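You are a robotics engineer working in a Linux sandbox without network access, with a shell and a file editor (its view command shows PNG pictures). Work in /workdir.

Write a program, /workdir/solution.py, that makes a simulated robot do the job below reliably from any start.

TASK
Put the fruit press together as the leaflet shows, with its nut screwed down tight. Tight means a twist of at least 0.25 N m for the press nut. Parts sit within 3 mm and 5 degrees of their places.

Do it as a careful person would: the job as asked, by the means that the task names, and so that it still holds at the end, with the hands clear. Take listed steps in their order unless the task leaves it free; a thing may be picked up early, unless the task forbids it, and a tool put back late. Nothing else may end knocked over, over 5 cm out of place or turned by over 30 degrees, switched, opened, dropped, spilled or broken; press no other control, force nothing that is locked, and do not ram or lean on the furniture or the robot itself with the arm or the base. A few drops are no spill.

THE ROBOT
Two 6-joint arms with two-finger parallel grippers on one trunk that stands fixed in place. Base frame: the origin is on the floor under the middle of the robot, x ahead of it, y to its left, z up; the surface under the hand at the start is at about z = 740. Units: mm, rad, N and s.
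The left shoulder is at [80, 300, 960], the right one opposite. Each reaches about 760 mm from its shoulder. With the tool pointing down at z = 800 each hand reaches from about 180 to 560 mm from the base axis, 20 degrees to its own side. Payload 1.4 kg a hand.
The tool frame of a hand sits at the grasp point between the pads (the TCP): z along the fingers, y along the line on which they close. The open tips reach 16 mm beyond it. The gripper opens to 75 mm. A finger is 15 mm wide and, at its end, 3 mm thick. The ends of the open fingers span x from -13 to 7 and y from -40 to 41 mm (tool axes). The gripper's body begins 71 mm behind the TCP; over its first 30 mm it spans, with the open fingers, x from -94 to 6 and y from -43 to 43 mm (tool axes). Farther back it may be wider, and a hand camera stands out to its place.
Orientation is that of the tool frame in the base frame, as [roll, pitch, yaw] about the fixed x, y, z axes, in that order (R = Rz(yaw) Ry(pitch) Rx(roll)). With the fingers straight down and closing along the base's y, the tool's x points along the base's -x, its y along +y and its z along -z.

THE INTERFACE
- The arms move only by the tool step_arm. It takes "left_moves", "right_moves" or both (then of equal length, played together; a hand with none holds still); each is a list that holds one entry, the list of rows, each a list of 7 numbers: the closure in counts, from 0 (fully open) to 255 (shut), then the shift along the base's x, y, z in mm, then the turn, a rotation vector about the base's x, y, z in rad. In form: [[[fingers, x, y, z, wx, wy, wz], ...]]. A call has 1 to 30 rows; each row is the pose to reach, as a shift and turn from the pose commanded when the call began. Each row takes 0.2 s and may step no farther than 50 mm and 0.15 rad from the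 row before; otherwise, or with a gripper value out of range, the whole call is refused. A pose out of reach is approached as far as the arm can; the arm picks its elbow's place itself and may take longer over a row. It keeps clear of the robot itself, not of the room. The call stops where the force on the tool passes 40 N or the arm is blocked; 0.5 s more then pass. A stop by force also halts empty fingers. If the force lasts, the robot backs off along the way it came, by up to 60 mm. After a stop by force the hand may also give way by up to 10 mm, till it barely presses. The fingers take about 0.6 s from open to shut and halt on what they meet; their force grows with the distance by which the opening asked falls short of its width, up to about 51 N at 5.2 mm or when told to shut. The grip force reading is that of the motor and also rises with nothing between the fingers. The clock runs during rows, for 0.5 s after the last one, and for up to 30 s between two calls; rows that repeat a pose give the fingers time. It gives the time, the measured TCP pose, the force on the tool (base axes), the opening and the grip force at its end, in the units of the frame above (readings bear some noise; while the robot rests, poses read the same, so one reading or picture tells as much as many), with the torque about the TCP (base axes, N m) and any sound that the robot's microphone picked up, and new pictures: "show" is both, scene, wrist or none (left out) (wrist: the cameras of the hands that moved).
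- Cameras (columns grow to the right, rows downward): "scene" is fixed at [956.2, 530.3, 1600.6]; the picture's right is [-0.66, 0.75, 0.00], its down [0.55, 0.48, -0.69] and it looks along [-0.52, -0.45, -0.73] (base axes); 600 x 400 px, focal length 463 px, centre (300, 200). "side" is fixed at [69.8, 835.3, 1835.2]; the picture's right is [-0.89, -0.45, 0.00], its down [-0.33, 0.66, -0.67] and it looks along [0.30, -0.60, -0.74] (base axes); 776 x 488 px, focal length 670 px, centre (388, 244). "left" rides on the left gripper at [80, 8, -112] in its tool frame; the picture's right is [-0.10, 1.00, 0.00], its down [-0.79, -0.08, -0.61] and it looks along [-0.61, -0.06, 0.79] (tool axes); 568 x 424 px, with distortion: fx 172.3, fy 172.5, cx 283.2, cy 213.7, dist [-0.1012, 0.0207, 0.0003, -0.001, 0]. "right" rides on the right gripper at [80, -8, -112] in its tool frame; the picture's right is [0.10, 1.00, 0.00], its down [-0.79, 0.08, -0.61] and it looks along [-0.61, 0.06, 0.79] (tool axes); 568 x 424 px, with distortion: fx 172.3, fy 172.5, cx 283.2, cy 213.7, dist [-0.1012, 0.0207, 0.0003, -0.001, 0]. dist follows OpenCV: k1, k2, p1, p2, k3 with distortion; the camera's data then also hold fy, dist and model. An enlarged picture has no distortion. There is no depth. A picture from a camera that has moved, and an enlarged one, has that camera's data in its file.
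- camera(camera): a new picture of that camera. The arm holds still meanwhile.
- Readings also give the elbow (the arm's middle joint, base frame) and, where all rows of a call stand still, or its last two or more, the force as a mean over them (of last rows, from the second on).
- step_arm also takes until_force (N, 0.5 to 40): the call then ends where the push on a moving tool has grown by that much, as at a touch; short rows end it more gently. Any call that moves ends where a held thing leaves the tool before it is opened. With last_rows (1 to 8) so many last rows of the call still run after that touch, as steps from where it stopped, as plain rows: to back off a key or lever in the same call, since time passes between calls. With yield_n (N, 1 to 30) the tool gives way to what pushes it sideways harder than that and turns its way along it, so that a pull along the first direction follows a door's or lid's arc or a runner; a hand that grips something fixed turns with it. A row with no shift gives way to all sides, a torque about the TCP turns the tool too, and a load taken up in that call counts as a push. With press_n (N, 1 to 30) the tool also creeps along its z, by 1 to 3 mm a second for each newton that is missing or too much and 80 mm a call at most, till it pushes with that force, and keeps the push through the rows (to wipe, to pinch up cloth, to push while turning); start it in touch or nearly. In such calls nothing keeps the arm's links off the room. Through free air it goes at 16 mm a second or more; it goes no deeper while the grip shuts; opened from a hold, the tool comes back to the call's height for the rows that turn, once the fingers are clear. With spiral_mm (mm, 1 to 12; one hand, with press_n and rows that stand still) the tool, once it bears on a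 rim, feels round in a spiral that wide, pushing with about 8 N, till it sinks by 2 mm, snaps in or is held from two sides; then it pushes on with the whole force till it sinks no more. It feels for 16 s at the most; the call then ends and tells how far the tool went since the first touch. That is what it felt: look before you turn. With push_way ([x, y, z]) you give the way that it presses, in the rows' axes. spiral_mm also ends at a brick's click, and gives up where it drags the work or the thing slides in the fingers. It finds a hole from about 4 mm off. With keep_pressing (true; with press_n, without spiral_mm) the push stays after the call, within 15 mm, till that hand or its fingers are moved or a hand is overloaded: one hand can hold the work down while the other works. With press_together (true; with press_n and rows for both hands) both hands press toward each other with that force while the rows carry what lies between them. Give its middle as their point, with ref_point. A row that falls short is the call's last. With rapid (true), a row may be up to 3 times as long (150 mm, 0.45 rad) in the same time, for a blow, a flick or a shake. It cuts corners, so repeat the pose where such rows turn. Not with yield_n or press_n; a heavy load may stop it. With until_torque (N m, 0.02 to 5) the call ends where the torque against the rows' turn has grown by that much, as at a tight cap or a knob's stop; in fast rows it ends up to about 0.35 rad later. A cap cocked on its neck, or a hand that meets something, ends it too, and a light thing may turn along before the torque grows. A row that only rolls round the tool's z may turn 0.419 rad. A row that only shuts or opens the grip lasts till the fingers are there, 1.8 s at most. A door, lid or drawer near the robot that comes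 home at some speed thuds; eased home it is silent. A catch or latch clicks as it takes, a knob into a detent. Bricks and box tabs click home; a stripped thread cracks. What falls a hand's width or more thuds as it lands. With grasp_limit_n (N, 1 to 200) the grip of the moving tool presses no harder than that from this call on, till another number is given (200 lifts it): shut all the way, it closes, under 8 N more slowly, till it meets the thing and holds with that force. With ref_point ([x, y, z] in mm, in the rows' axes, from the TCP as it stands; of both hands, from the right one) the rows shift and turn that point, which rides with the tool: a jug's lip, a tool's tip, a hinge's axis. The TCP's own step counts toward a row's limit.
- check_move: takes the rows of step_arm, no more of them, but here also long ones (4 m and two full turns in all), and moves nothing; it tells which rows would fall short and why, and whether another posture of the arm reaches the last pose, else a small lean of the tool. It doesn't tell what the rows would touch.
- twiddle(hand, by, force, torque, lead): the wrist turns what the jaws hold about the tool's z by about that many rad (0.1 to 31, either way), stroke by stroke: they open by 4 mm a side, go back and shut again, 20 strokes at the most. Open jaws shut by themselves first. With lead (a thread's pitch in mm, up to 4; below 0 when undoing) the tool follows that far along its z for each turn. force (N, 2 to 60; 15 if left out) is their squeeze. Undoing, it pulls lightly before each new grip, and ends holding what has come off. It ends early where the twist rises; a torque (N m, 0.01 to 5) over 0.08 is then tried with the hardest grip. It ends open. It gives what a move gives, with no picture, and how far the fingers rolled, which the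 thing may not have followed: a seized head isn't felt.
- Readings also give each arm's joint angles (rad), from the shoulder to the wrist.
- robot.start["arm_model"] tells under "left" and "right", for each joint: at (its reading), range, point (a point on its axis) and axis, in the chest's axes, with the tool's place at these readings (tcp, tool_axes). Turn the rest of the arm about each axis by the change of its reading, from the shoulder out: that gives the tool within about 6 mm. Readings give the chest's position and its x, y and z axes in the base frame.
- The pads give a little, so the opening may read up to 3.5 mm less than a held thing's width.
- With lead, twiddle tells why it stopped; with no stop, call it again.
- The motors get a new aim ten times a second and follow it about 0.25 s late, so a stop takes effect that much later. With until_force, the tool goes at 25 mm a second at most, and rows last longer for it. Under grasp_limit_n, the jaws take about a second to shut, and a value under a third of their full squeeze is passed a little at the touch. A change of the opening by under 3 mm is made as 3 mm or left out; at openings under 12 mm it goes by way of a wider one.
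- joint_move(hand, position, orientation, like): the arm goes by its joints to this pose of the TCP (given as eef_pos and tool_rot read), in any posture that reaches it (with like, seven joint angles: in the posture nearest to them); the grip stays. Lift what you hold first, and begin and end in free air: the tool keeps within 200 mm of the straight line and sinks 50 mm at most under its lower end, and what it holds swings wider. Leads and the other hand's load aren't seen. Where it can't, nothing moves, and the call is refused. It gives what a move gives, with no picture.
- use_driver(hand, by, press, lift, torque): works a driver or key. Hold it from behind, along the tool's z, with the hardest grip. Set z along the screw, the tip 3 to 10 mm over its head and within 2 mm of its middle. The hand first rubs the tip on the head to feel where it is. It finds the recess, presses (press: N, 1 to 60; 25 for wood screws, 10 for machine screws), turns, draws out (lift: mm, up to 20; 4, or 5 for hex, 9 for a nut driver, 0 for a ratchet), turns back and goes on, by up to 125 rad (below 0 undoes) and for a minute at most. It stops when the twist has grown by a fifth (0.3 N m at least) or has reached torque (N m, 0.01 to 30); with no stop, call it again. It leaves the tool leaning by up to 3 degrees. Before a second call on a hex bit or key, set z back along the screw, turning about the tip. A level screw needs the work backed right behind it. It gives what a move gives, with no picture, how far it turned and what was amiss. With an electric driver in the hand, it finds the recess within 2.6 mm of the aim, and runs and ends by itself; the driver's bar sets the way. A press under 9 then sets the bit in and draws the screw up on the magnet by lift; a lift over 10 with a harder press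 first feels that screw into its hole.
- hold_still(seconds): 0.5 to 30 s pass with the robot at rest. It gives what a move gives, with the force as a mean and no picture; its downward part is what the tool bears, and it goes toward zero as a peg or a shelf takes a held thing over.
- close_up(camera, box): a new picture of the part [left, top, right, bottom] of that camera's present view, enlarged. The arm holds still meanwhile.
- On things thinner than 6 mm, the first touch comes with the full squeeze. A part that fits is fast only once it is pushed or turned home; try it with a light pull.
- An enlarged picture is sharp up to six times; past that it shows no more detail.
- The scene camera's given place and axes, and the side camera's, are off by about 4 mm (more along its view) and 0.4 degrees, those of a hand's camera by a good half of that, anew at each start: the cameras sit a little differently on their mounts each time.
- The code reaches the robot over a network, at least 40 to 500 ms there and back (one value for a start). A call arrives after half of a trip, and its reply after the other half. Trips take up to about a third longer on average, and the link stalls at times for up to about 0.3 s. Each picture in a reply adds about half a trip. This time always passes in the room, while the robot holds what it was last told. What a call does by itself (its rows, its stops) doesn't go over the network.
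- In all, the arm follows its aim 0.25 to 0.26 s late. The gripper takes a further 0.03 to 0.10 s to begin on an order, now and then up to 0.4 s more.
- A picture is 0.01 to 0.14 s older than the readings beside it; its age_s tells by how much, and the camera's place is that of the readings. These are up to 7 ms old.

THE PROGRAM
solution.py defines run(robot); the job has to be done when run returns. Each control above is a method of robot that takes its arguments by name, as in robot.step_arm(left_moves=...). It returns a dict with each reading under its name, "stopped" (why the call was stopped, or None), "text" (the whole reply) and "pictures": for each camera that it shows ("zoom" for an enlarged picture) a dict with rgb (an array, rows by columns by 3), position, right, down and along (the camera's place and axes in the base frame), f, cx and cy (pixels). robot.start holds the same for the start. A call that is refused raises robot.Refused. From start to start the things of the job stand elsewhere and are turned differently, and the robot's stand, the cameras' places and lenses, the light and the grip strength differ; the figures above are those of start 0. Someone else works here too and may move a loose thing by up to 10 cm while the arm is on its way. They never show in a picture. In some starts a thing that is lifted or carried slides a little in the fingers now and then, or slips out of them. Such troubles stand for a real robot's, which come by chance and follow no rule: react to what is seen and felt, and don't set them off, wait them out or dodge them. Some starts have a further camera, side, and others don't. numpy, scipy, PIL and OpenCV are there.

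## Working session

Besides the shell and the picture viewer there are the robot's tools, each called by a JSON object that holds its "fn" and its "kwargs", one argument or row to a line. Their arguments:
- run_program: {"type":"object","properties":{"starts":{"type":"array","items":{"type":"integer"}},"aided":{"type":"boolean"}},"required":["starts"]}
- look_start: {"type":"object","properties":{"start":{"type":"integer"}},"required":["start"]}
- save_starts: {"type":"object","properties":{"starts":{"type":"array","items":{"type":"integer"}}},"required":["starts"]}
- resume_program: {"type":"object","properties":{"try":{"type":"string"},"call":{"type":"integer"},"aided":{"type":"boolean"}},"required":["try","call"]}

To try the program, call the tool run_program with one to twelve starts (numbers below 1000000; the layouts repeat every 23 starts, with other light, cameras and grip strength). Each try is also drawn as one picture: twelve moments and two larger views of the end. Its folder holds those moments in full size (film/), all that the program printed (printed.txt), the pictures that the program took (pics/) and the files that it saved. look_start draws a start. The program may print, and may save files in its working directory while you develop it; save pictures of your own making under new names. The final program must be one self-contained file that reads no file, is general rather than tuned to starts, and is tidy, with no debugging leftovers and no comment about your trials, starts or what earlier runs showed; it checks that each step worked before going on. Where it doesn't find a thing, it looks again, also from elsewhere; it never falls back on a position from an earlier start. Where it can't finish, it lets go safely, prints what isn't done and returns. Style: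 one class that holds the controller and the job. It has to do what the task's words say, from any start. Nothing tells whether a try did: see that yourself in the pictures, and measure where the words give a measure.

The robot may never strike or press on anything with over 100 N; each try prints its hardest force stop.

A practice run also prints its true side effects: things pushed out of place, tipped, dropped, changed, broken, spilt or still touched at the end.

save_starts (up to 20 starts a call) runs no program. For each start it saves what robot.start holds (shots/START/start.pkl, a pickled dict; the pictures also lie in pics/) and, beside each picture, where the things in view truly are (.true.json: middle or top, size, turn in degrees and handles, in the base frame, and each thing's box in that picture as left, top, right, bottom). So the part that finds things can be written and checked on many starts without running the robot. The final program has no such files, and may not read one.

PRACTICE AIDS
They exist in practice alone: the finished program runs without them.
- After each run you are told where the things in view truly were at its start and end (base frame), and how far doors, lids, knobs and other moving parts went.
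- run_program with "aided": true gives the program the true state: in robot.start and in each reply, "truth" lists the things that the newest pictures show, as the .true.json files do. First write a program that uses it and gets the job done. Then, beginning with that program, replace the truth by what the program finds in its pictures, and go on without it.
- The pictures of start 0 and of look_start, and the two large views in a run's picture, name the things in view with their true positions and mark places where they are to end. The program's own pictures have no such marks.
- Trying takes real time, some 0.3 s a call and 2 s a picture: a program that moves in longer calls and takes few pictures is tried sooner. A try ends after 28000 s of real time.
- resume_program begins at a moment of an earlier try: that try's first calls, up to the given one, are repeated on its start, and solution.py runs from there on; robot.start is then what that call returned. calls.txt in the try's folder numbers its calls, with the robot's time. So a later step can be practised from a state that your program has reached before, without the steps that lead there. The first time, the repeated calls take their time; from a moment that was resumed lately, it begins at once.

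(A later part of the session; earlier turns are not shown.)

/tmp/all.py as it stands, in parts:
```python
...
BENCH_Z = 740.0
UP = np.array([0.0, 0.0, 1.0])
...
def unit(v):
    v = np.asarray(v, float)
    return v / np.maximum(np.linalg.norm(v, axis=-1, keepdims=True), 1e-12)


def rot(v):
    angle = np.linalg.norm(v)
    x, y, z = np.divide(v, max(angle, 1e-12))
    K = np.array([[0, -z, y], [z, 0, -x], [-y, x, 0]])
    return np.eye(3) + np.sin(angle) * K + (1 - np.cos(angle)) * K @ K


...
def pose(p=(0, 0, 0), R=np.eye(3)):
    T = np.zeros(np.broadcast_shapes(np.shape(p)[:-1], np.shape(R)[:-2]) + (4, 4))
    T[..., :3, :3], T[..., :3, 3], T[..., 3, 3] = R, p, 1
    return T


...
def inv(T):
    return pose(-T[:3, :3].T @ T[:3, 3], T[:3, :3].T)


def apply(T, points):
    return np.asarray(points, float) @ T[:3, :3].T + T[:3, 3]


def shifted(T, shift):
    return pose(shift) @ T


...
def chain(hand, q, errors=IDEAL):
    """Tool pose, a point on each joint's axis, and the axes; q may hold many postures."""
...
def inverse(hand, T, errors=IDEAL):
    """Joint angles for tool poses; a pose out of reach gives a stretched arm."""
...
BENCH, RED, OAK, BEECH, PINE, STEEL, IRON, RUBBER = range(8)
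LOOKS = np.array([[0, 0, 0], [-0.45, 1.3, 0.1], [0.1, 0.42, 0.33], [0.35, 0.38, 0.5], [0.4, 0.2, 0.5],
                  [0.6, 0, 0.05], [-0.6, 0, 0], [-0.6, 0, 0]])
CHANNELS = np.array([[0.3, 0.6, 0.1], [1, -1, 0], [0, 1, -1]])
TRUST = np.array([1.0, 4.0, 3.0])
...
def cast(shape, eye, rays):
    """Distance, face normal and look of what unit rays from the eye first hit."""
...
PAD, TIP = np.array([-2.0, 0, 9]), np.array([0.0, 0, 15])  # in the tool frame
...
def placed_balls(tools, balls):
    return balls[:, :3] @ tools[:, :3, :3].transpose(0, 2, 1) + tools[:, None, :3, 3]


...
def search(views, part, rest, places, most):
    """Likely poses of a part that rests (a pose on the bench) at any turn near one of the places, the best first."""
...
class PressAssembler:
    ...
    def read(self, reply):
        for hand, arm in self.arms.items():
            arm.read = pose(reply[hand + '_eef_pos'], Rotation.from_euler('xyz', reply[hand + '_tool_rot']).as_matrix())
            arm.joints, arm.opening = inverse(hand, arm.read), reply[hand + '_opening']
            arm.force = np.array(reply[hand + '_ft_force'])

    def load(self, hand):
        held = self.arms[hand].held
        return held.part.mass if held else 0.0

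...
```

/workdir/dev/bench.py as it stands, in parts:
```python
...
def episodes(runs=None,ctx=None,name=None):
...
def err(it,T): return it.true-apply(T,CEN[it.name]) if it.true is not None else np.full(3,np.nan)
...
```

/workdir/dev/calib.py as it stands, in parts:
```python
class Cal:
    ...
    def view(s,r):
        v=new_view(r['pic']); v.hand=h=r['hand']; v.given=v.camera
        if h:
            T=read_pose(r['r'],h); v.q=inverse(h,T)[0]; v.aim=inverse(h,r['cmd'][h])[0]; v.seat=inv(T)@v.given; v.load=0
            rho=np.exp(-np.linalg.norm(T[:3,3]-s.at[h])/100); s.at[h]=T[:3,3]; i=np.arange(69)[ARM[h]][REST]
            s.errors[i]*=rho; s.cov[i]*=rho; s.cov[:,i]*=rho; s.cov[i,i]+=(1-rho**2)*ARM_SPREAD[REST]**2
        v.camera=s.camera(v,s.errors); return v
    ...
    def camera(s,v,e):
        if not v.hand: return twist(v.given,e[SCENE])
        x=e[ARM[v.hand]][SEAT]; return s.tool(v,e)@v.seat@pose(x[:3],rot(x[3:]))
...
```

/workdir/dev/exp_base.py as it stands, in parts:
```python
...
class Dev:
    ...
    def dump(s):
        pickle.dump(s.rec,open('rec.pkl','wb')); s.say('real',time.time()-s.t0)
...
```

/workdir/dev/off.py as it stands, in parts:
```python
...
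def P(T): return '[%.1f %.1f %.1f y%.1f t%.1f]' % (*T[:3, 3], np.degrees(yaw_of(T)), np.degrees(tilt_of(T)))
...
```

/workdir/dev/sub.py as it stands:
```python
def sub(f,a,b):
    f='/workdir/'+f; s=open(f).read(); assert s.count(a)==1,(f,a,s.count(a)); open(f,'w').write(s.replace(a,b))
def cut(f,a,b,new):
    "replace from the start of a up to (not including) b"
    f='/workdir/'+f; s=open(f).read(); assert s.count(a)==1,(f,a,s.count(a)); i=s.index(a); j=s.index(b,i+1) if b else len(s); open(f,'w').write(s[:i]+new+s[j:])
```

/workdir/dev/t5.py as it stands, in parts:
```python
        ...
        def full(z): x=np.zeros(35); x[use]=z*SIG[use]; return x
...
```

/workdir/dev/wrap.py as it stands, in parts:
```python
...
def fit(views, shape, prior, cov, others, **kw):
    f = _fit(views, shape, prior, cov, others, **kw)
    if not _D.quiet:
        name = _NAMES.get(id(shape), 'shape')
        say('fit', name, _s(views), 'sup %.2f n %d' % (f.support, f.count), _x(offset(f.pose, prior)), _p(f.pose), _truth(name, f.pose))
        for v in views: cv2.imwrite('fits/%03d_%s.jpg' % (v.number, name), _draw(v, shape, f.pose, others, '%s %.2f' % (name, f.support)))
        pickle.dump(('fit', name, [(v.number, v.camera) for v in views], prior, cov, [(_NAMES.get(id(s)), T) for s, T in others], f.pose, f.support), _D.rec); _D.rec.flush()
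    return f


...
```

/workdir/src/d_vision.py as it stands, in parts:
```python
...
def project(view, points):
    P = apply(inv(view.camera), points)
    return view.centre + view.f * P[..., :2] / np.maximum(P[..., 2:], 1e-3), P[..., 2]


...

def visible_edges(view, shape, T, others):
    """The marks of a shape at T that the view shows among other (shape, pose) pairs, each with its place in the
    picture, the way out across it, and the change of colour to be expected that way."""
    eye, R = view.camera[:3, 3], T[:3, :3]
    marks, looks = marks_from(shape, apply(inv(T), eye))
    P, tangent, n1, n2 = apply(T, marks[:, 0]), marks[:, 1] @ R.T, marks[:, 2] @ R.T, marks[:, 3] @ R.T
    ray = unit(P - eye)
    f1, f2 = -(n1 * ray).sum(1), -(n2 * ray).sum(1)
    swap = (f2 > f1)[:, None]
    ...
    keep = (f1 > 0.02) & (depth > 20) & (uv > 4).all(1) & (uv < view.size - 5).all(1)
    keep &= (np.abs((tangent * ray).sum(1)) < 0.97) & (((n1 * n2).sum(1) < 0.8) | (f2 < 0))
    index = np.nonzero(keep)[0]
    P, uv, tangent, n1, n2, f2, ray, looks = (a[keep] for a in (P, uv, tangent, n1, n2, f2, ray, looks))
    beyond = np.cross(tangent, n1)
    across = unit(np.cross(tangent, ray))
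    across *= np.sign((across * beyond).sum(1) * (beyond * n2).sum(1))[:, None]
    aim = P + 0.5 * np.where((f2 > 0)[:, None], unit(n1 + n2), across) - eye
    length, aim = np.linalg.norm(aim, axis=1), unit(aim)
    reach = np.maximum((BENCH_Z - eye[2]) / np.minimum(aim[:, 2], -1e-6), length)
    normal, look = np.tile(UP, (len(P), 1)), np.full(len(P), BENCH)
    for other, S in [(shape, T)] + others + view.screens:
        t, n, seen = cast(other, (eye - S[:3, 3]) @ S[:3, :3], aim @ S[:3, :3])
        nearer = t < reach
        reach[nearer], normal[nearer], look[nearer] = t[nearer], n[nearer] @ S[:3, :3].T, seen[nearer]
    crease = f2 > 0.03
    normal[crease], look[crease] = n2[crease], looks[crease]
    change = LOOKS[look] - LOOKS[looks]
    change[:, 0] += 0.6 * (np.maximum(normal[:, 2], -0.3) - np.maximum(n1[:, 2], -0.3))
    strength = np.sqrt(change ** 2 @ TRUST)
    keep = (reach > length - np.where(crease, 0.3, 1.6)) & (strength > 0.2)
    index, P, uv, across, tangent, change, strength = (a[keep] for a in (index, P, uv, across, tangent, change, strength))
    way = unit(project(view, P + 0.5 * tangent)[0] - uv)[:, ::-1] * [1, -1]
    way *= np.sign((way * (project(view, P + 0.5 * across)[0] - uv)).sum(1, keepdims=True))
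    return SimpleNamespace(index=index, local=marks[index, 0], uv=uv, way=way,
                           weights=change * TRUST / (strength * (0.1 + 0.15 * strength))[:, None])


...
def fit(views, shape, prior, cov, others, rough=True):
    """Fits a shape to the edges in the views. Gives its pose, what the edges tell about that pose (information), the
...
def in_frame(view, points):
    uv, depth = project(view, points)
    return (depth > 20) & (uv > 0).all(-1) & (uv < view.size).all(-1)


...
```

View /workdir/start0/pics/000_side.png

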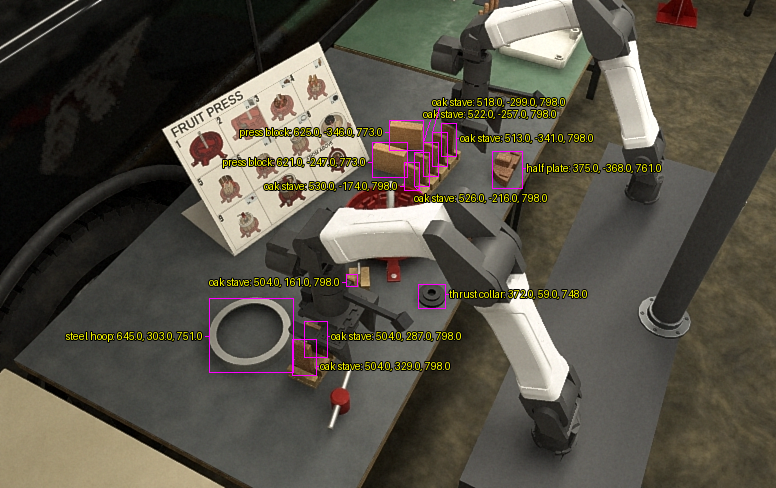

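```bash
cd /workdir; cat > /tmp/g.py <<'E'
exec(open('/workdir/dev/off.py').read())
import re
from scipy.optimize import minimize
G=pickle.load(open('/workdir/runs/020_start0/guard.pkl','rb'))
free=[];edge=[];blocked=[]
for T,S,c,t in G:
    if 'every row' in t: free.append(T)
    elif "row 6 (row 6: the arm would meet" in t:
        d=float(re.search(r'short by ([\d.]+)',t).group(1)); u=unit(S[:3,3]-T[:3,3]); blocked.append(T); edge.append(shifted(T,d*u))
free,edge,blocked=map(np.array,(free,edge,blocked))
def boxd(p,hx=130,hy=380,top=893):
    q=np.stack([np.abs(p[...,0])-hx,np.abs(p[...,1])-hy,p[...,2]-top],-1); return np.linalg.norm(np.maximum(q,0),axis=-1)+np.minimum(q.max(-1),0)
pts=np.array([[0,0,0],[-44,0,-73],[-44,45,-73],[-44,-45,-73],[-44,0,-130],[-44,0,-170],[86,0,-118],[-90,0,-73]])
def D(Ts,**k): return boxd(placed_balls(Ts,pts),**k)
for T,d in zip(edge,D(edge)):
    q=inverse('right',T); _,Pn,_=chain('right',q)
    print(P(T),d.round(),boxd(Pn[2:5]).round())
E
python /tmp/g.py
```

```text
[281.1 -375.7 845.6 y53.0 t150.6] [151. 120. 164.  76. 126. 145. 189. 120.] [328. 198. 143.]
[276.5 -185.9 809.1 y-55.2 t162.8] [146. 110.  73. 147. 104. 114. 182.  85.] [322. 167. 113.]
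[230.3 -320.2 879.0 y173.2 t176.0] [100. 152. 157. 147. 180. 207.  98. 196.] [325. 262. 204.]
[232.4 -65.4 835.2 y-86.8 t156.7] [102.  98.  54. 143. 107. 126. 134.  96.] [272. 182. 124.]
[160.4 -440.1 860.7 y94.2 t168.2] [ 67. 127. 143. 125. 159. 189. 104. 168.] [330. 249. 187.]
[318.9 -349.5 786.7 y169.2 t142.7] [189. 180. 188. 172. 148. 134.  51. 216.] [331. 137. 135.]
[13.8 -515.3 920.9 y77.9 t146.9] [138. 174. 181. 167. 190. 210.  80. 219.] [288. 257. 208.]
[52.0 -446.7 813.3 y86.9 t162.6] [ 67. 130. 133. 128. 151. 174.  62. 174.] [322. 226. 171.]
[211.7 -215.3 849.2 y-101.2 t135.8] [ 82.  87.  52. 128. 107. 127.  54. 110.] [303. 186. 125.]
[278.1 -274.2 924.2 y-173.3 t147.8] [151. 187. 183. 191. 202. 220.  86. 233.] [290. 264. 218.]
[299.1 -154.1 829.1 y-148.6 t139.6] [169. 159. 135. 182. 141. 140.  48. 194.] [328. 161. 140.]
[93.7 -445.7 872.3 y79.7 t165.2] [ 66. 132. 139. 124. 169. 200. 116. 172.] [331. 261. 197.]
[222.2 -188.9 864.6 y-145.6 t166.1] [ 92. 125. 102. 148. 149. 174.  65. 163.] [322. 230. 172.]
[127.4 -518.8 810.4 y-155.1 t175.7] [139. 125.  81. 170. 132. 150. 176. 129.] [330. 199. 148.]
[171.2 -415.1 824.7 y134.0 t172.3] [ 54. 107. 118. 114. 127. 153.  60. 153.] [330. 209. 150.]
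[222.6 -379.1 898.6 y154.1 t168.8] [ 93. 147. 163. 141. 179. 208. 105. 188.] [317. 265. 205.]
[211.8 -201.0 846.7 y-80.4 t179.9] [ 82.  79.  40. 122. 112. 144. 120.  72.] [329. 208. 141.]
[195.4 -412.9 877.1 y155.2 t164.6] [ 73. 117. 124. 126. 146. 175.  75. 161.] [310. 234. 172.]
[225.0 -321.7 792.6 y94.9 t170.3] [ 95. 100. 145.  55. 103. 118.  94. 112.] [330. 169. 116.]
[-27.3 -587.6 799.8 y73.1 t139.3] [208. 194. 207. 181. 162. 148.  72. 228.] [330. 148. 149.]
[173.3 -497.1 776.2 y-169.2 t142.1] [125. 124.  79. 168. 126. 138. 143. 132.] [326. 172. 136.]
[201.7 -161.8 872.4 y-124.0 t154.8] [ 72. 115.  79. 151. 147. 177. 135. 135.] [310. 236. 174.]
[242.6 -238.3 799.4 y-79.9 t170.6] [113. 103.  59. 147. 105. 120. 129.  95.] [328. 172. 118.]
[260.7 -266.7 859.4 y-170.6 t161.3] [131. 157. 150. 164. 167. 184.  52. 202.] [319. 229. 182.]
[236.6 -227.1 777.5 y-115.6 t151.4] [107. 108.  68. 149.  98. 104.  50. 126.] [330. 138. 103.]
[255.1 -193.3 825.1 y-71.1 t164.9] [125. 105.  63. 148. 111. 129. 158.  91.] [325. 186. 127.]
[147.2 -482.1 829.0 y16.2 t143.5] [104. 124. 167.  81. 134. 148. 132. 134.] [319. 198. 146.]
[190.9 -434.9 810.1 y-158.2 t177.8] [ 82. 111.  88. 145. 121. 142.  93. 148.] [331. 194. 140.]
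[17.1 -580.9 806.4 y81.3 t148.7] [201. 201. 207. 194. 178. 172.  68. 241.] [331. 182. 172.]
[203.7 -81.2 834.9 y128.3 t160.5] [ 74. 115. 150.  79. 136. 161.  95. 141.] [327. 208. 158.]
[71.1 -450.6 827.8 y94.2 t140.2] [ 71. 151. 148. 154. 187. 216. 113. 186.] [297. 273. 213.]
[270.9 -97.7 827.2 y-37.8 t167.8] [141.  95.  67. 122. 100. 120. 199.  59.] [320. 180. 118.]
[155.8 -440.4 875.6 y20.9 t163.7] [ 66.  94. 130.  70. 137. 171. 153. 114.] [319. 239. 168.]
[49.6 -464.0 875.4 y-171.0 t171.2] [ 84.  89.  57. 129. 128. 161. 147.  82.] [317. 227. 158.]
[235.8 -136.9 777.8 y-110.0 t150.4] [106. 107.  64. 149.  99. 105.  60. 120.] [331. 135. 104.]
[243.3 -42.8 771.6 y-125.5 t161.8] [113. 124.  88. 161. 115. 120.  44. 150.] [312. 153. 119.]
[78.2 -474.6 865.6 y153.9 t176.0] [ 95. 122.  86. 160. 152. 181. 100. 144.] [325. 240. 179.]
[290.2 -144.3 814.9 y-145.9 t146.2] [160. 157. 132. 182. 141. 142.  47. 191.] [331. 166. 142.]
[167.7 -476.5 921.2 y121.4 t153.4] [107. 158. 159. 169. 185. 211.  95. 202.] [296. 266. 208.]
[3.7 -479.3 828.2 y40.9 t175.1] [ 99. 124. 158.  91. 139. 160.  58. 155.] [331. 211. 158.]
[237.8 -559.1 795.9 y124.5 t147.6] [209. 207. 209. 215. 180. 170.  74. 246.] [327. 175. 171.]
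[194.6 -126.8 836.3 y146.2 t171.9] [ 65. 110. 135.  85. 133. 160.  73. 147.] [330. 215. 157.]
[19.9 -499.8 777.7 y4.4 t164.2] [120. 121. 166.  77. 122. 134. 111. 125.] [330. 173. 132.]
[112.0 -499.4 767.3 y-177.3 t148.0] [119. 129.  90. 172. 144. 157. 122. 150.] [291. 193. 156.]
[181.0 -157.6 831.6 y-170.5 t168.3] [ 51. 108. 101. 116. 132. 160.  72. 152.] [326. 215. 157.]
[215.8 -460.7 910.1 y134.1 t145.4] [119. 152. 160. 157. 169. 191.  65. 198.] [288. 240. 189.]
[174.7 -481.6 799.2 y53.3 t170.4] [111. 129. 166. 100. 130. 144. 109. 163.] [330. 190. 142.]
[181.2 -579.8 807.1 y113.4 t136.4] [206. 188. 186. 201. 154. 140.  68. 223.] [331. 141. 141.]
[165.1 -502.2 782.0 y174.6 t138.2] [127. 122.  80. 166. 118. 123. 109. 135.] [329. 152. 122.]
[9.4 -590.8 807.4 y80.1 t136.8] [211. 193. 201. 186. 160. 145.  69. 228.] [331. 144. 146.]
[199.5 -473.9 827.7 y29.6 t176.7] [117. 119. 163.  76. 136. 159. 165. 137.] [331. 213. 157.]
[177.5 -451.0 877.7 y-161.7 t151.5] [ 85. 130. 107. 162. 168. 200. 153. 160.] [325. 260. 197.]
[241.6 -348.5 785.2 y80.0 t151.5] [112. 107. 151.  64. 116. 127. 121. 122.] [308. 171. 126.]
[233.7 -299.2 872.9 y82.8 t142.6] [104.  94. 139.  50. 110. 136. 163.  95.] [329. 201. 133.]
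[245.1 -115.0 775.7 y-135.0 t166.1] [115. 133. 101. 165. 125. 130.  36. 164.] [322. 164. 129.]
[195.0 -364.6 864.2 y154.4 t147.0] [ 65. 136. 154. 129. 174. 207. 131. 172.] [313. 269. 204.]
[235.6 -169.7 801.9 y-110.7 t150.7] [106. 107.  64. 149. 106. 119.  59. 122.] [328. 157. 118.]
[133.5 -451.0 775.2 y129.2 t158.0] [ 71. 132. 125. 153. 153. 169.  49. 173.] [300. 212. 167.]
[199.2 -419.5 851.0 y-142.8 t156.2] [ 80.  95.  66. 133. 121. 150. 120. 127.] [323. 214. 147.]
[63.5 -445.6 853.7 y91.4 t170.7] [ 66. 123. 122. 125. 154. 183.  91. 167.] [331. 241. 180.]
[234.2 -324.1 870.9 y172.1 t174.4] [104. 151. 157. 145. 175. 200.  87. 195.] [325. 254. 198.]
```

```bash
cd /workdir; grep -h "ROBOT" runs/*/log.txt | cut -c14-330 | sed 's/[-0-9.]\+/#/g' | sort | uniq -c | sort -rn | head -30; cat >> /tmp/g.py <<'E'
print()
from scipy.optimize import differential_evolution as de
def g(Ts,x):
    hx,hy,top=x[:3]; r=np.array([x[3],0,x[4],x[4],x[5],0,x[6],x[7]])
    return (D(Ts,hx=hx,hy=hy,top=top)-r).min(1)
def cost(x):
    e=g(edge,x); f=g(free,x)
    return (np.where(e>0,4*e*e,e*e)).sum()+(np.minimum(f,0)**2).sum()
r=de(cost,[(110,160),(360,420),(850,960)]+[(0,130)]*5,seed=0,maxiter=300,tol=1e-4)
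print(r.x,r.fun); print(np.sort(g(edge,r.x)).round()); print(np.sort(g(free,r.x))[:20].round())
E
python /tmp/g.py | tail -8
```

```text
     72    ROBOT step_arm None ["left joints allow a turn about the tool's z of: [#, #]"]
     62    ROBOT step_arm None ["right joints allow a turn about the tool's z of: [#, #]"]
     30     ROBOT step_arm None ["right joints allow a turn about the tool's z of: [#, #]"]
     28     ROBOT step_arm None ["left joints allow a turn about the tool's z of: [#, #]"]
     12  ROBOT step_arm None ["right joints allow a turn about the tool's z of: [#, #]"]
     12  ROBOT step_arm None ["left joints allow a turn about the tool's z of: [#, #]"]
     12   ROBOT step_arm None ["right joints allow a turn about the tool's z of: [#, #]"]
     12   ROBOT step_arm None ["left joints allow a turn about the tool's z of: [#, #]"]
      2    ROBOT step_arm None ["left hand out of reach, approached as far as the arm can: row # (row #: the arm would meet the robot's body; short by # mm and # rad)"]
      1     ROBOT step_arm stopped in row # (right hand): the held thing left the tool; the commanded pose is now the measured one ['heard: thud', 'stopped in row # (right hand): the held thing left the tool; the commanded pose is now the measured one']
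      1     ROBOT step_arm stopped in row # (left hand): the held thing left the tool; the commanded pose is now the measured one ['stopped in row # (left hand): the held thing left the tool; the commanded pose is now the measured one']
      1     ROBOT step_arm None ["left hand out of reach, approached as far as the arm can: row # (row #: the arm would meet the robot's body; short by # mm and # rad)"]
      1      ROBOT step_arm None ['heard: thud, thud']
[199.2 -419.5 851.0 y-142.8 t156.2] [ 80.  95.  66. 133. 121. 150. 120. 127.] [323. 214. 147.]
[63.5 -445.6 853.7 y91.4 t170.7] [ 66. 123. 122. 125. 154. 183.  91. 167.] [331. 241. 180.]
[234.2 -324.1 870.9 y172.1 t174.4] [104. 151. 157. 145. 175. 200.  87. 195.] [325. 254. 198.]

[112.45 381.55 913.72  76.75  47.62 127.11  60.84  60.67] 35870.16021117903
[-21. -20. -20. -19. -19. -18. -18. -17. -16. -16. -13. -13. -13. -13. -13. -11. -11. -11. -10. -10.  -9.  -9.  -9.  -8.  -8.  -8.  -7.  -7.  -6.  -5.  -4.  -2.  -2.  -1.   1.   2.   3.
   3.   4.   5.   5.   5.   5.   6.   6.   6.   7.   7.   8.   9.  10.  10.  11.  13.  14.  15.  18.  20.  21.  24.  27.]
[-47. -35. -35. -34. -33. -30. -28. -24. -24. -22. -22. -21. -19. -19. -19. -18. -16. -14. -14. -14.]
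```

```bash
cd /workdir; cat dev/bench.py; grep -h -c "hunt" runs/009*/log.txt runs/019*/log.txt; grep -h "TROUBLE" runs/009*/log.txt runs/019*/log.txt | cut -c1-150; grep -n -B12 -A3 "held thing left" runs/019_start6/log.txt runs/019_start8/log.txt | cut -c1-210
```

```text
exec(open('/workdir/dev/off.py').read())
CEN={'STAVE': [0, 0, 50], 'PLATE': [29.5, 0, 21], 'BLOCK': [0, 0, 33], 'HOOP': [0, 0, 11.5], 'COLLAR': [0, 0, 8]}
def episodes(runs=None,ctx=None,name=None):
    for f in sorted(glob.glob('/workdir/bench/*.pkl')):
        run=os.path.basename(f)[:-4]
        if runs and not any(r in run for r in runs): continue
        items,dz=pickle.load(open(f,'rb'))
        for i,it in enumerate(items): it.before=items[i-1]; it.after=items[(i+1)%len(items)]
        items=[it for it in items if (not ctx or it.ctx==ctx) and (not name or it.name in name)]
        V=views_of(run,{n for it in items for n,_ in it.views})
        for it in items:
            it.part=globals()[it.name]; it.seen=[]
            for n,c in it.views:
                v=V[n]; v.camera=c; v.screens=[(s,shifted(T,dz*UP)) for s,T in v.screens]; it.seen.append(v)
            it.shapes=[(globals()[n].shape,T) for n,T in it.others]
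            yield it
            for v in it.seen: v.slopes={}
def err(it,T): return it.true-apply(T,CEN[it.name]) if it.true is not None else np.full(3,np.nan)
def overlay(v,shape,poses,others,text=''):
    im=(255*(v.raw/255)**0.7).astype(np.uint8)
    for T,col in zip(poses,[(0,255,255),(255,0,255),(255,255,0)]):
        E=visible_edges(v,shape,T,others)
        for uv in E.uv: cv2.circle(im,tuple(np.rint(uv*16).astype(int)),12,col,-1,cv2.LINE_AA,4)
    cv2.putText(im,text,(3,14),0,.45,(255,255,0)); return im
def sheet(name,ims,cols=4,w=480):
    ims=[cv2.resize(im,(w,int(w*im.shape[0]/im.shape[1])),interpolation=cv2.INTER_AREA) for im in ims]; h=max(i.shape[0] for i in ims)
    S=np.zeros((h*((len(ims)+cols-1)//cols),w*cols,3),np.uint8)
    for k,im in enumerate(ims): S[k//cols*h:k//cols*h+im.shape[0],k%cols*w:k%cols*w+w]=im
    Image.fromarray(S).save('/workdir/pics/'+name)
1
0
0
0
0
0
0
3
1
 715.1  1088    TROUBLE the fingers missed the hoop
 888.6  1381    TROUBLE the hoop does not go into its place
 888.6  1381    TROUBLE still holding
 411.8   679    TROUBLE the stave does not go into its place
 411.8   679    TROUBLE still holding
 793.0  1237    TROUBLE the hoop does not go into its place
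 793.0  1237    TROUBLE still holding
 721.7   983    TROUBLE the left hand does not get to its aim
 736.2  1004     TROUBLE the left hand does not get to its aim
 621.1   752    TROUBLE the right hand does not get to its aim
 637.7   778     TROUBLE the right hand does not get to its aim
 778.7   990    TROUBLE the stave does not go into its place
 799.8  1014     TROUBLE the left hand does not get to its aim
 103.4   148    TROUBLE the left hand does not get to its aim
 123.5   166    TROUBLE the left hand does not get to its aim
 136.4   178    TROUBLE the left hand does not get to its aim
 149.5   191    TROUBLE the left hand does not get to its aim
 169.3   208    TROUBLE the left hand does not get to its aim
 181.8   219    TROUBLE the left hand does not get to its aim
 201.7   235    TROUBLE the left hand does not get to its aim
 215.1   249    TROUBLE the left hand does not get to its aim
 217.7   252   TROUBLE the strainer does not stay in its place
 281.8   360     TROUBLE the stave slipped out of the fingers
 304.1   390    TROUBLE the stave is lost
 329.4   454    TROUBLE the right hand does not get to its aim
 806.5  1058     TROUBLE the hoop slipped out of the fingers
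runs/019_start6/log.txt-268- 265.0   342   choose stave ([63.9 20.8 46.1 y18.0 t0.0] [63.9 -20.8 46.1 y-18.0 t0.0] [39.5 54.4 46.1 y54.0 t0.0] [39.5 -54.4 46.1 y-54.0 t0.0] [0.0 -67.2 46.1 y-90.0 t0.0] [0.0 67.
runs/019_start6/log.txt-269- 265.0   342    -> {stave right merit 3.69 w33 lean 45 pad [ 0.  0. 95.] [529.9 -398.7 748.0 y-88.4 t0.0] -> [63.9 20.8 46.1 y18.0 t0.0]}
runs/019_start6/log.txt-270- 265.0   342   take {stave right merit 3.69 w33 lean 45 pad [ 0.  0. 95.] [529.9 -398.7 748.0 y-88.4 t0.0] -> [63.9 20.8 46.1 y18.0 t0.0]}
runs/019_start6/log.txt-271- 265.0   342    travel right [529.6 -390.9 887.9 y91.6 t135.0]
runs/019_start6/log.txt-272- 270.7   346     . call 151 r 14 miss [ 1.54 -0.1   0.12] F [ 1.  -0.1 -0.4] open 47.0
runs/019_start6/log.txt-273- 270.7   347    fit STAVE (v40) sup 0.77 n 41 [0.1 -0.6 1.1 | 0.0 0.1 0.6] [529.9 -399.3 749.1 y-87.8 t0.1] TRUE-EST [ 6.01 -0.65 -1.06] yaw -88.0 tilt 0
runs/019_start6/log.txt-274- 271.9   348    . call 153 r 1 miss [-0.49  1.34 -1.  ] F [ 5.5  1.3 -0.5] open 47.0
runs/019_start6/log.txt-275- 273.1   349    . call 154 r 3 miss [-1.14 -0.36 -0.16] F [ 0.  -0.1  0.7] open 47.0
runs/019_start6/log.txt-276- 273.9   350    . call 155 r 1 miss [-0.64 -0.82  0.46] F [-2.1 -0.4  0.3] open 47.0
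runs/019_start6/log.txt-277- 276.6   354    . call 157 r 4 miss [-0.37 -2.22 -1.13] F [ 0.9 -0.2 -1.2] open 32.0
runs/019_start6/log.txt-278- 276.6   354   put {stave right merit 3.69 w33 lean 45 pad [ 0.  0. 95.] [529.9 -398.7 748.0 y-88.4 t0.0] -> [63.9 20.8 46.1 y18.0 t0.0]}
runs/019_start6/log.txt-279- 276.6   354    travel right [621.4 -28.3 922.4 y-161.9 t134.9]
runs/019_start6/log.txt:280: 281.8   360     ROBOT step_arm stopped in row 22 (right hand): the held thing left the tool; the commanded pose is now the measured one ['heard: thud', 'stopped in row 22 (right han
runs/019_start6/log.txt-281- 281.8   360     . call 158 r 20 miss [  19.21 -101.84   95.28] F [ 1.4  0.7 -0.3] open 0.0
runs/019_start6/log.txt-282- 281.8   360     TROUBLE the stave slipped out of the fingers
runs/019_start6/log.txt-283- 281.8   360   recover {stave right merit 3.69 w33 lean 45 pad [ 0.  0. 95.] [529.9 -398.7 748.0 y-88.4 t0.0] -> [63.9 20.8 46.1 y18.0 t0.0]}
--
runs/019_start8/log.txt-881- 784.8  1042     park right
runs/019_start8/log.txt-882- 791.8  1046      . call 518 r 26 miss [-2.18  0.91  1.08] F [ 0.4 -0.5  0.6] open 19.1
runs/019_start8/log.txt-883- 797.4  1050     . call 519 l 25 miss [-1.   -4.91 -1.8 ] F [-6.8  1.3  0.6] open 29.2
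runs/019_start8/log.txt-884- 797.4  1051    fit HOOP (v115) sup 0.53 n 175 [-5.2 1.5 -3.5 | 0.0 0.6 -0.1] [734.6 169.0 736.5 y85.8 t0.6] TRUE-EST [ 6.26 -5.02  3.04] yaw -110.0 tilt 0
runs/019_start8/log.txt-885- 798.7  1051    . call 521 l 2 miss [-3.11 -2.09 -8.29] F [ 6.2 -1.5 -0.5] open 29.2
runs/019_start8/log.txt-886- 799.5  1052    . call 522 l 1 miss [-0.55 -0.68 -3.04] F [ 4.5 -0.5 -1.2] open 29.2
runs/019_start8/log.txt-887- 800.6  1053    . call 523 l 3 miss [ 1.54 -2.    3.69] F [-0.9 -0.4  1.2] open 29.2
runs/019_start8/log.txt-888- 801.4  1053    . call 524 l 1 miss [ 0.31 -1.51  1.03] F [-4.1 -0.1  0.2] open 29.2
runs/019_start8/log.txt-889- 802.2  1054    . call 525 l 1 miss [ 0.92 -0.93  0.5 ] F [ 2.6  0.4 -0.8] open 29.2
runs/019_start8/log.txt-890- 804.8  1056    . call 527 l 4 miss [2.34 1.49 5.11] F [ 7.1 -1.4 -2.3] open 13.7
runs/019_start8/log.txt-891- 804.8  1056   put {hoop left merit 3.73 w15 lean 50 pad [70.  0. 21.] [739.8 167.5 740.0 y85.9 t0.0] -> [0.0 0.0 127.1 y70.0 t0.0]}
runs/019_start8/log.txt-892- 804.8  1056    travel left [535.8 -81.0 927.1 y160.1 t129.4]
runs/019_start8/log.txt:893: 806.5  1058     ROBOT step_arm stopped in row 3 (left hand): the held thing left the tool; the commanded pose is now the measured one ['stopped in row 3 (left hand): the held thing 
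runs/019_start8/log.txt-894- 806.5  1058     . call 528 l 16 miss [216.73 319.54 -33.56] F [-0.8  0.3  0.1] open 0.0
runs/019_start8/log.txt-895- 806.5  1058     TROUBLE the hoop slipped out of the fingers
runs/019_start8/log.txt-896- 806.5  1058   recover {hoop left merit 3.73 w15 lean 50 pad [70.  0. 21.] [739.8 167.5 740.0 y85.9 t0.0] -> [0.0 0.0 127.1 y70.0 t0.0]}
```

```bash
cd /workdir; cat > /tmp/e.py <<'E'
exec(open('/workdir/dev/sub.py').read())
sub('src/d_vision.py','''def visible_edges(view, shape, T, others):''','''def first_hits(view, rays, shapes):
    """Distance, face normal and look of what the view's rays meet first: the bench, an arm or a (shape, pose) pair."""
    eye = view.camera[:3, 3]
    reach = (BENCH_Z - eye[2]) / np.minimum(rays[:, 2], -1e-6)
    normal, look = np.tile(UP, (len(rays), 1)), np.full(len(rays), BENCH)
    for shape, T in shapes + view.screens:
        t, n, seen = cast(shape, (eye - T[:3, 3]) @ T[:3, :3], rays @ T[:3, :3])
        nearer = t < reach
        reach[nearer], normal[nearer], look[nearer] = t[nearer], n[nearer] @ T[:3, :3].T, seen[nearer]
    return reach, normal, look


def visible_edges(view, shape, T, others):''')
cut('src/d_vision.py','''    length, aim = np.linalg.norm(aim, axis=1), unit(aim)''','''    crease = f2 > 0.03''','''    reach, normal, look = first_hits(view, unit(aim), [(shape, T)] + others)
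''')
sub('src/d_vision.py','''    keep = (reach > length - np.where(crease, 0.3, 1.6)) & (strength > 0.2)''','''    hidden = (reach < np.linalg.norm(aim, axis=1) - np.where(crease, 0.3, 1.6)) & (look != BENCH)
    keep = ~hidden & (strength > 0.2)''')
E
python /tmp/e.py
cat > /tmp/col.py <<'E'
def colour_map(view, part, others):
    step = 3
    u, v = np.meshgrid(*(np.arange(n // step) * step + 1.0 for n in view.size))
    rays = unit(np.stack([*((np.stack([u, v], -1) - view.centre).reshape(-1, 2).T / view.f), np.ones(u.size)], 1)) @ view.camera[:3, :3].T
    reach, _, look = first_hits(view, rays, others)
    shades = np.log(cv2.blur(view.rgb, (3, 3))[v.astype(int), u.astype(int)].reshape(-1, 3) + 8) @ CHANNELS.T
    shades -= np.median(shades - LOOKS[look], 0)
    own = LOOKS[part.shape.looks[0]]
    W = TRUST * [0.5, 1, 1]
    apart = np.minimum((own - LOOKS[look]) ** 2 @ W, 1) + 0.2
    gain = (np.minimum((shades - LOOKS[look]) ** 2 @ W, 1) - (shades - own) ** 2 @ W) / apart
    return np.stack([gain.clip(-1, 1), np.minimum(reach, 3000)], 1).reshape(*u.shape, 2).astype(np.float32)

def colour_score(view, cmap, points):
    uv, depth = project(view, points)
    ok = in_frame(view, points)
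    ij = np.minimum((uv / 3).astype(int).clip(0), np.array(cmap.shape[1::-1]) - 1)
    gain, reach = np.moveaxis(cmap[ij[..., 1], ij[..., 0]], -1, 0)
    return (gain * ok * (np.linalg.norm(points - view.camera[:3, 3], axis=-1) < reach + 2)).mean(-1)

def probes_of(part, n=80):
    rng = np.random.default_rng(0); c = np.vstack(part.shape.corners)
    p = rng.uniform(c.min(0), c.max(0), (40 * n, 3))
    inside = np.min([(f[:, :3] @ p.T - f[:, 3:]).max(0) for f in part.shape.planes], 0) < -0.5
    return p[inside][:n]
E
cat > dev/h1.py <<'E'
exec(open('/workdir/dev/bench.py').read()); exec(open('/tmp/col.py').read())
rng=np.random.default_rng(1); out=[]; last=None
for it in episodes(sys.argv[1].split(','),ctx='examine_hold'):
    key=tuple(n for n,_ in it.views)
    if key==last or len(it.seen)<2: continue
    last=key; hand=it.seen[1].name; T=shifted(it.seen[1].arms[hand][1],-1.1*UP)
    pr=probes_of(it.part,200); maps=[colour_map(v,it.part,it.shapes) for v in it.seen]
    def col(S): return [float(colour_score(v,m,apply(S,pr))) for v,m in zip(it.seen,maps)]
    def fits(expected):
        lever=np.eye(6); lever[:3,3:]=np.cross((inv(T)@expected)[:3,3]-PAD,np.eye(3)); R=[]
        for slide,swing in ((1.2,0.015),(7,0.17)):
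            sp=np.kron(np.eye(2),T[:3,:3])@lever*[slide,0.7,slide,0.012,swing,0.015]
            f=fit(it.seen,it.part.shape,expected,sp@sp.T,it.shapes); R.append(dict(sup=f.support,n=f.count,col=col(f.pose),err=err(it,f.pose),pose=f.pose,ref=it.prior))
        return R
    r=dict(name=it.name,key=key,e0=err(it,it.prior),plain=fits(it.prior),slid=[])
    for k in range(2):
        a=rng.uniform(0,6.28); x=np.r_[np.cos(a),0,np.sin(a)]*rng.uniform(4,9)*(k==0); w=np.r_[0,rng.choice([-1,1])*rng.uniform(.08,.2),0]*(k==1)
        S=T@pose(PAD)@pose(x,rot(w))@inv(T@pose(PAD))@it.prior
        r['slid'].append(fits(S))
    out.append(r)
pickle.dump(out,open('/tmp/h1_%s.pkl'%sys.argv[2],'wb'))
E
(python dev/h1.py 009_start0,009_start1,019_start6 a & python dev/h1.py 019_start2,019_start3,019_start8,019_start13 b; wait); ls bench
cat > /tmp/h2.py <<'E'
exec(open('/workdir/dev/off.py').read())
R=sum((pickle.load(open(f,'rb')) for f in glob.glob('/tmp/h1_*.pkl')),[])
def dist(a,b,name):
    s=globals()[name].skin; return np.linalg.norm(apply(a,s)-apply(b,s),axis=1).max() if name not in('HOOP','COLLAR') else np.linalg.norm((a-b)[:3,3])
def ev(f): return f['n']*(f['sup']-0.3)
print(len(R))
for r in R:
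    t,l=r['plain']; d=dist(l['pose'],t['ref'],r['name'])
    if d>5: print(r['name'],r['key'],'loose off %.1f'%d,'dsup %.2f'%(l['sup']-t['sup']),'dev %.1f'%(ev(l)-ev(t)),'dcol',np.subtract(l['col'],t['col']),'sup %.2f n %d'%(t['sup'],t['n']),r['e0'],l['err'])
A=[]
for r in R:
    for k,(t,l) in enumerate(r['slid']):
        A.append([r['name']=='STAVE',k,dist(t['pose'],t['ref'],r['name']),dist(l['pose'],t['ref'],r['name']),l['sup']-t['sup'],ev(l)-ev(t),np.sum(l['col'])-np.sum(t['col'])])
A=np.array(A)
for st in (1,0):
  for k in (0,1):
    B=A[(A[:,0]==st)&(A[:,1]==k)&(A[:,2]>4)]; g=B[B[:,3]<4.5]
    print('stave',st,'kind',k,len(B),'loose right',len(g),'quantiles dsup',np.quantile(g[:,4],[.1,.25,.5,.75]),'dev',np.quantile(g[:,5],[.1,.25,.5,.75]),'dcol',np.quantile(g[:,6],[.1,.25,.5,.75]))
E
python /tmp/h2.py
```

```text
009_start0.pkl
009_start1.pkl
009_start12.pkl
019_start13.pkl
019_start2.pkl
019_start3.pkl
019_start6.pkl
019_start8.pkl
122
STRAINER (16, 17) loose off 13.9 dsup -0.03 dev 0.2 dcol [ 0.12 -0.02] sup 0.65 n 84 [nan nan nan] [nan nan nan]
BLOCK (33, 34) loose off 5.6 dsup -0.01 dev -5.2 dcol [ 0.01 -0.  ] sup 0.62 n 215 [-1.49 -0.33 -0.77] [0.78 0.06 0.35]
STAVE (43, 44) loose off 8.5 dsup 0.01 dev 1.0 dcol [0.01 0.  ] sup 0.65 n 95 [ 0.6  -2.68 -0.78] [-0.82  1.6   0.07]
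STAVE (48, 49) loose off 5.6 dsup -0.01 dev 0.1 dcol [0.02 0.  ] sup 0.65 n 117 [ 0.08  2.28 -1.56] [-0.45 -0.08 -0.32]
STAVE (53, 54) loose off 11.0 dsup 0.03 dev 1.8 dcol [-0.06  0.02] sup 0.40 n 118 [-0.09 -0.99 -1.12] [-4.94  2.51  3.31]
HOOP (96, 97) loose off 8.8 dsup -0.01 dev -1.6 dcol [-0.01  0.03] sup 0.70 n 219 [-2.94 -0.04  6.55] [ 0.67  1.32 -0.92]
HOOP (101, 102) loose off 8.0 dsup 0.02 dev 4.0 dcol [-0.02 -0.01] sup 0.66 n 283 [1.85 0.53 6.14] [ 0.86  0.77 -1.76]
STAVE (50, 51) loose off 5.4 dsup -0.00 dev 1.0 dcol [-0.02 -0.03] sup 0.76 n 69 [ 1.28  1.99 -1.87] [ 1.32  3.03 -3.79]
STAVE (54, 55) loose off 5.5 dsup 0.02 dev 2.9 dcol [0.   0.01] sup 0.73 n 81 [ 0.81  2.08 -2.48] [ 0.2  -0.23 -1.58]
BLOCK (36, 37) loose off 5.2 dsup 0.01 dev -6.1 dcol [-0.01  0.  ] sup 0.71 n 207 [ 2.04 -0.34 -0.36] [ 0.65 -0.28 -1.91]
STAVE (81, 82) loose off 14.4 dsup -0.07 dev -7.1 dcol [-0.09  0.03] sup 0.66 n 97 [-0.2   0.47 -0.86] [ 3.28  9.1  -0.21]
HOOP (91, 92) loose off 6.6 dsup 0.00 dev -0.1 dcol [-0.    0.01] sup 0.74 n 254 [-3.77  0.57  3.89] [ 0.31  1.07 -1.1 ]
STRAINER (16, 17) loose off 5.1 dsup 0.06 dev 4.8 dcol [0.02 0.  ] sup 0.65 n 57 [nan nan nan] [nan nan nan]
STAVE (51, 52) loose off 9.4 dsup -0.07 dev -11.0 dcol [-0.05 -0.06] sup 0.44 n 123 [-0.26 -0.15 -0.47] [-6.37  4.48 -3.91]
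HOOP (98, 99) loose off 6.9 dsup 0.01 dev 2.6 dcol [-0.01  0.04] sup 0.69 n 316 [0.85 0.54 5.31] [ 0.3   0.08 -1.4 ]
HOOP (100, 101) loose off 6.2 dsup -0.00 dev -0.1 dcol [-0. -0.] sup 0.68 n 302 [ 0.62 -0.47  4.64] [ 0.69  0.06 -1.43]
STAVE (64, 65) loose off 8.6 dsup -0.02 dev -0.5 dcol [ 0.06 -0.02] sup 0.46 n 66 [ 0.63  1.07 -0.91] [ 5.29  4.84 -6.45]
STAVE (69, 70) loose off 17.0 dsup -0.00 dev -0.7 dcol [ 0.01 -0.03] sup 0.42 n 92 [ 1.52  1.16 -2.59] [ 11.49   1.25 -14.39]
STAVE (74, 75) loose off 10.6 dsup 0.07 dev 11.7 dcol [-0.02 -0.06] sup 0.42 n 84 [ 2.7   0.54 -0.79] [ 8.97  0.84 -8.3 ]
STAVE (76, 77) loose off 13.1 dsup 0.03 dev 1.0 dcol [0.04 0.02] sup 0.40 n 89 [ 8.29  0.45 -7.76] [ 0.92  0.34 -3.88]
STRAINER (16, 17) loose off 7.4 dsup -0.12 dev -4.1 dcol [-0.16  0.06] sup 0.65 n 61 [nan nan nan] [nan nan nan]
STRAINER (18, 19) loose off 5.6 dsup 0.03 dev 11.5 dcol [-0.17  0.06] sup 0.61 n 58 [nan nan nan] [nan nan nan]
STAVE (48, 49) loose off 9.4 dsup 0.04 dev 19.8 dcol [-0.09 -0.02] sup 0.55 n 114 [ 0.27 -0.51 -0.8 ] [-2.27  7.79 -0.44]
STAVE (58, 59) loose off 6.9 dsup 0.06 dev 4.6 dcol [-0.   -0.02] sup 0.53 n 141 [ 1.67 -1.77 -1.5 ] [-1.36  0.2   1.02]
STAVE (73, 74) loose off 15.2 dsup 0.03 dev 6.8 dcol [ 0.06 -0.06] sup 0.69 n 100 [ 0.51 -0.21 -1.21] [ 0.38 -0.33 -9.43]
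STAVE (51, 52) loose off 5.3 dsup 0.00 dev 0.0 dcol [0.   0.01] sup 0.60 n 97 [ 2.34  0.27 -5.35] [-0.22 -0.37 -3.8 ]
STAVE (61, 62) loose off 6.0 dsup 0.03 dev 4.2 dcol [0.   0.01] sup 0.74 n 148 [-0.71  0.35 -6.18] [-0.68 -0.22 -0.2 ]
STAVE (66, 67) loose off 8.8 dsup -0.01 dev -4.7 dcol [-0.01  0.01] sup 0.71 n 72 [0.46 0.56 0.37] [-0.4  -2.29 -1.21]
STAVE (96, 97) loose off 6.2 dsup 0.05 dev 4.6 dcol [0.02 0.  ] sup 0.54 n 122 [ 0.82 -0.85  0.51] [-1.7   0.95  0.68]
STAVE (101, 102) loose off 5.5 dsup 0.07 dev 2.9 dcol [ 0.   -0.03] sup 0.64 n 42 [ 0.06 -0.97  3.03] [ 0.34  0.25 -0.87]
STAVE (106, 107) loose off 11.0 dsup -0.02 dev 3.4 dcol [0.02 0.01] sup 0.61 n 102 [ 0.68 -2.79 -2.  ] [-1.68  4.51 -0.81]
STAVE (111, 112) loose off 8.8 dsup 0.04 dev 8.2 dcol [-0.03  0.06] sup 0.58 n 98 [ 0.51 -2.47  0.57] [-0.85  2.92 -1.82]
stave 1 kind 0 39 loose right 20 quantiles dsup [0.01 0.04 0.09 0.15] dev [ 1.54  2.9   9.39 14.85] dcol [-0.01  0.01  0.02  0.07]
stave 1 kind 1 57 loose right 38 quantiles dsup [0.05 0.09 0.12 0.21] dev [ 4.41  7.57 13.28 23.09] dcol [-0.04 -0.    0.06  0.09]
stave 0 kind 0 21 loose right 11 quantiles dsup [0.01 0.05 0.11 0.14] dev [ 0.27  4.5   9.04 15.69] dcol [0.   0.01 0.02 0.05]
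stave 0 kind 1 36 loose right 26 quantiles dsup [0.03 0.06 0.11 0.16] dev [ 3.46 10.09 21.25 30.34] dcol [-0.01  0.    0.01  0.02]
```

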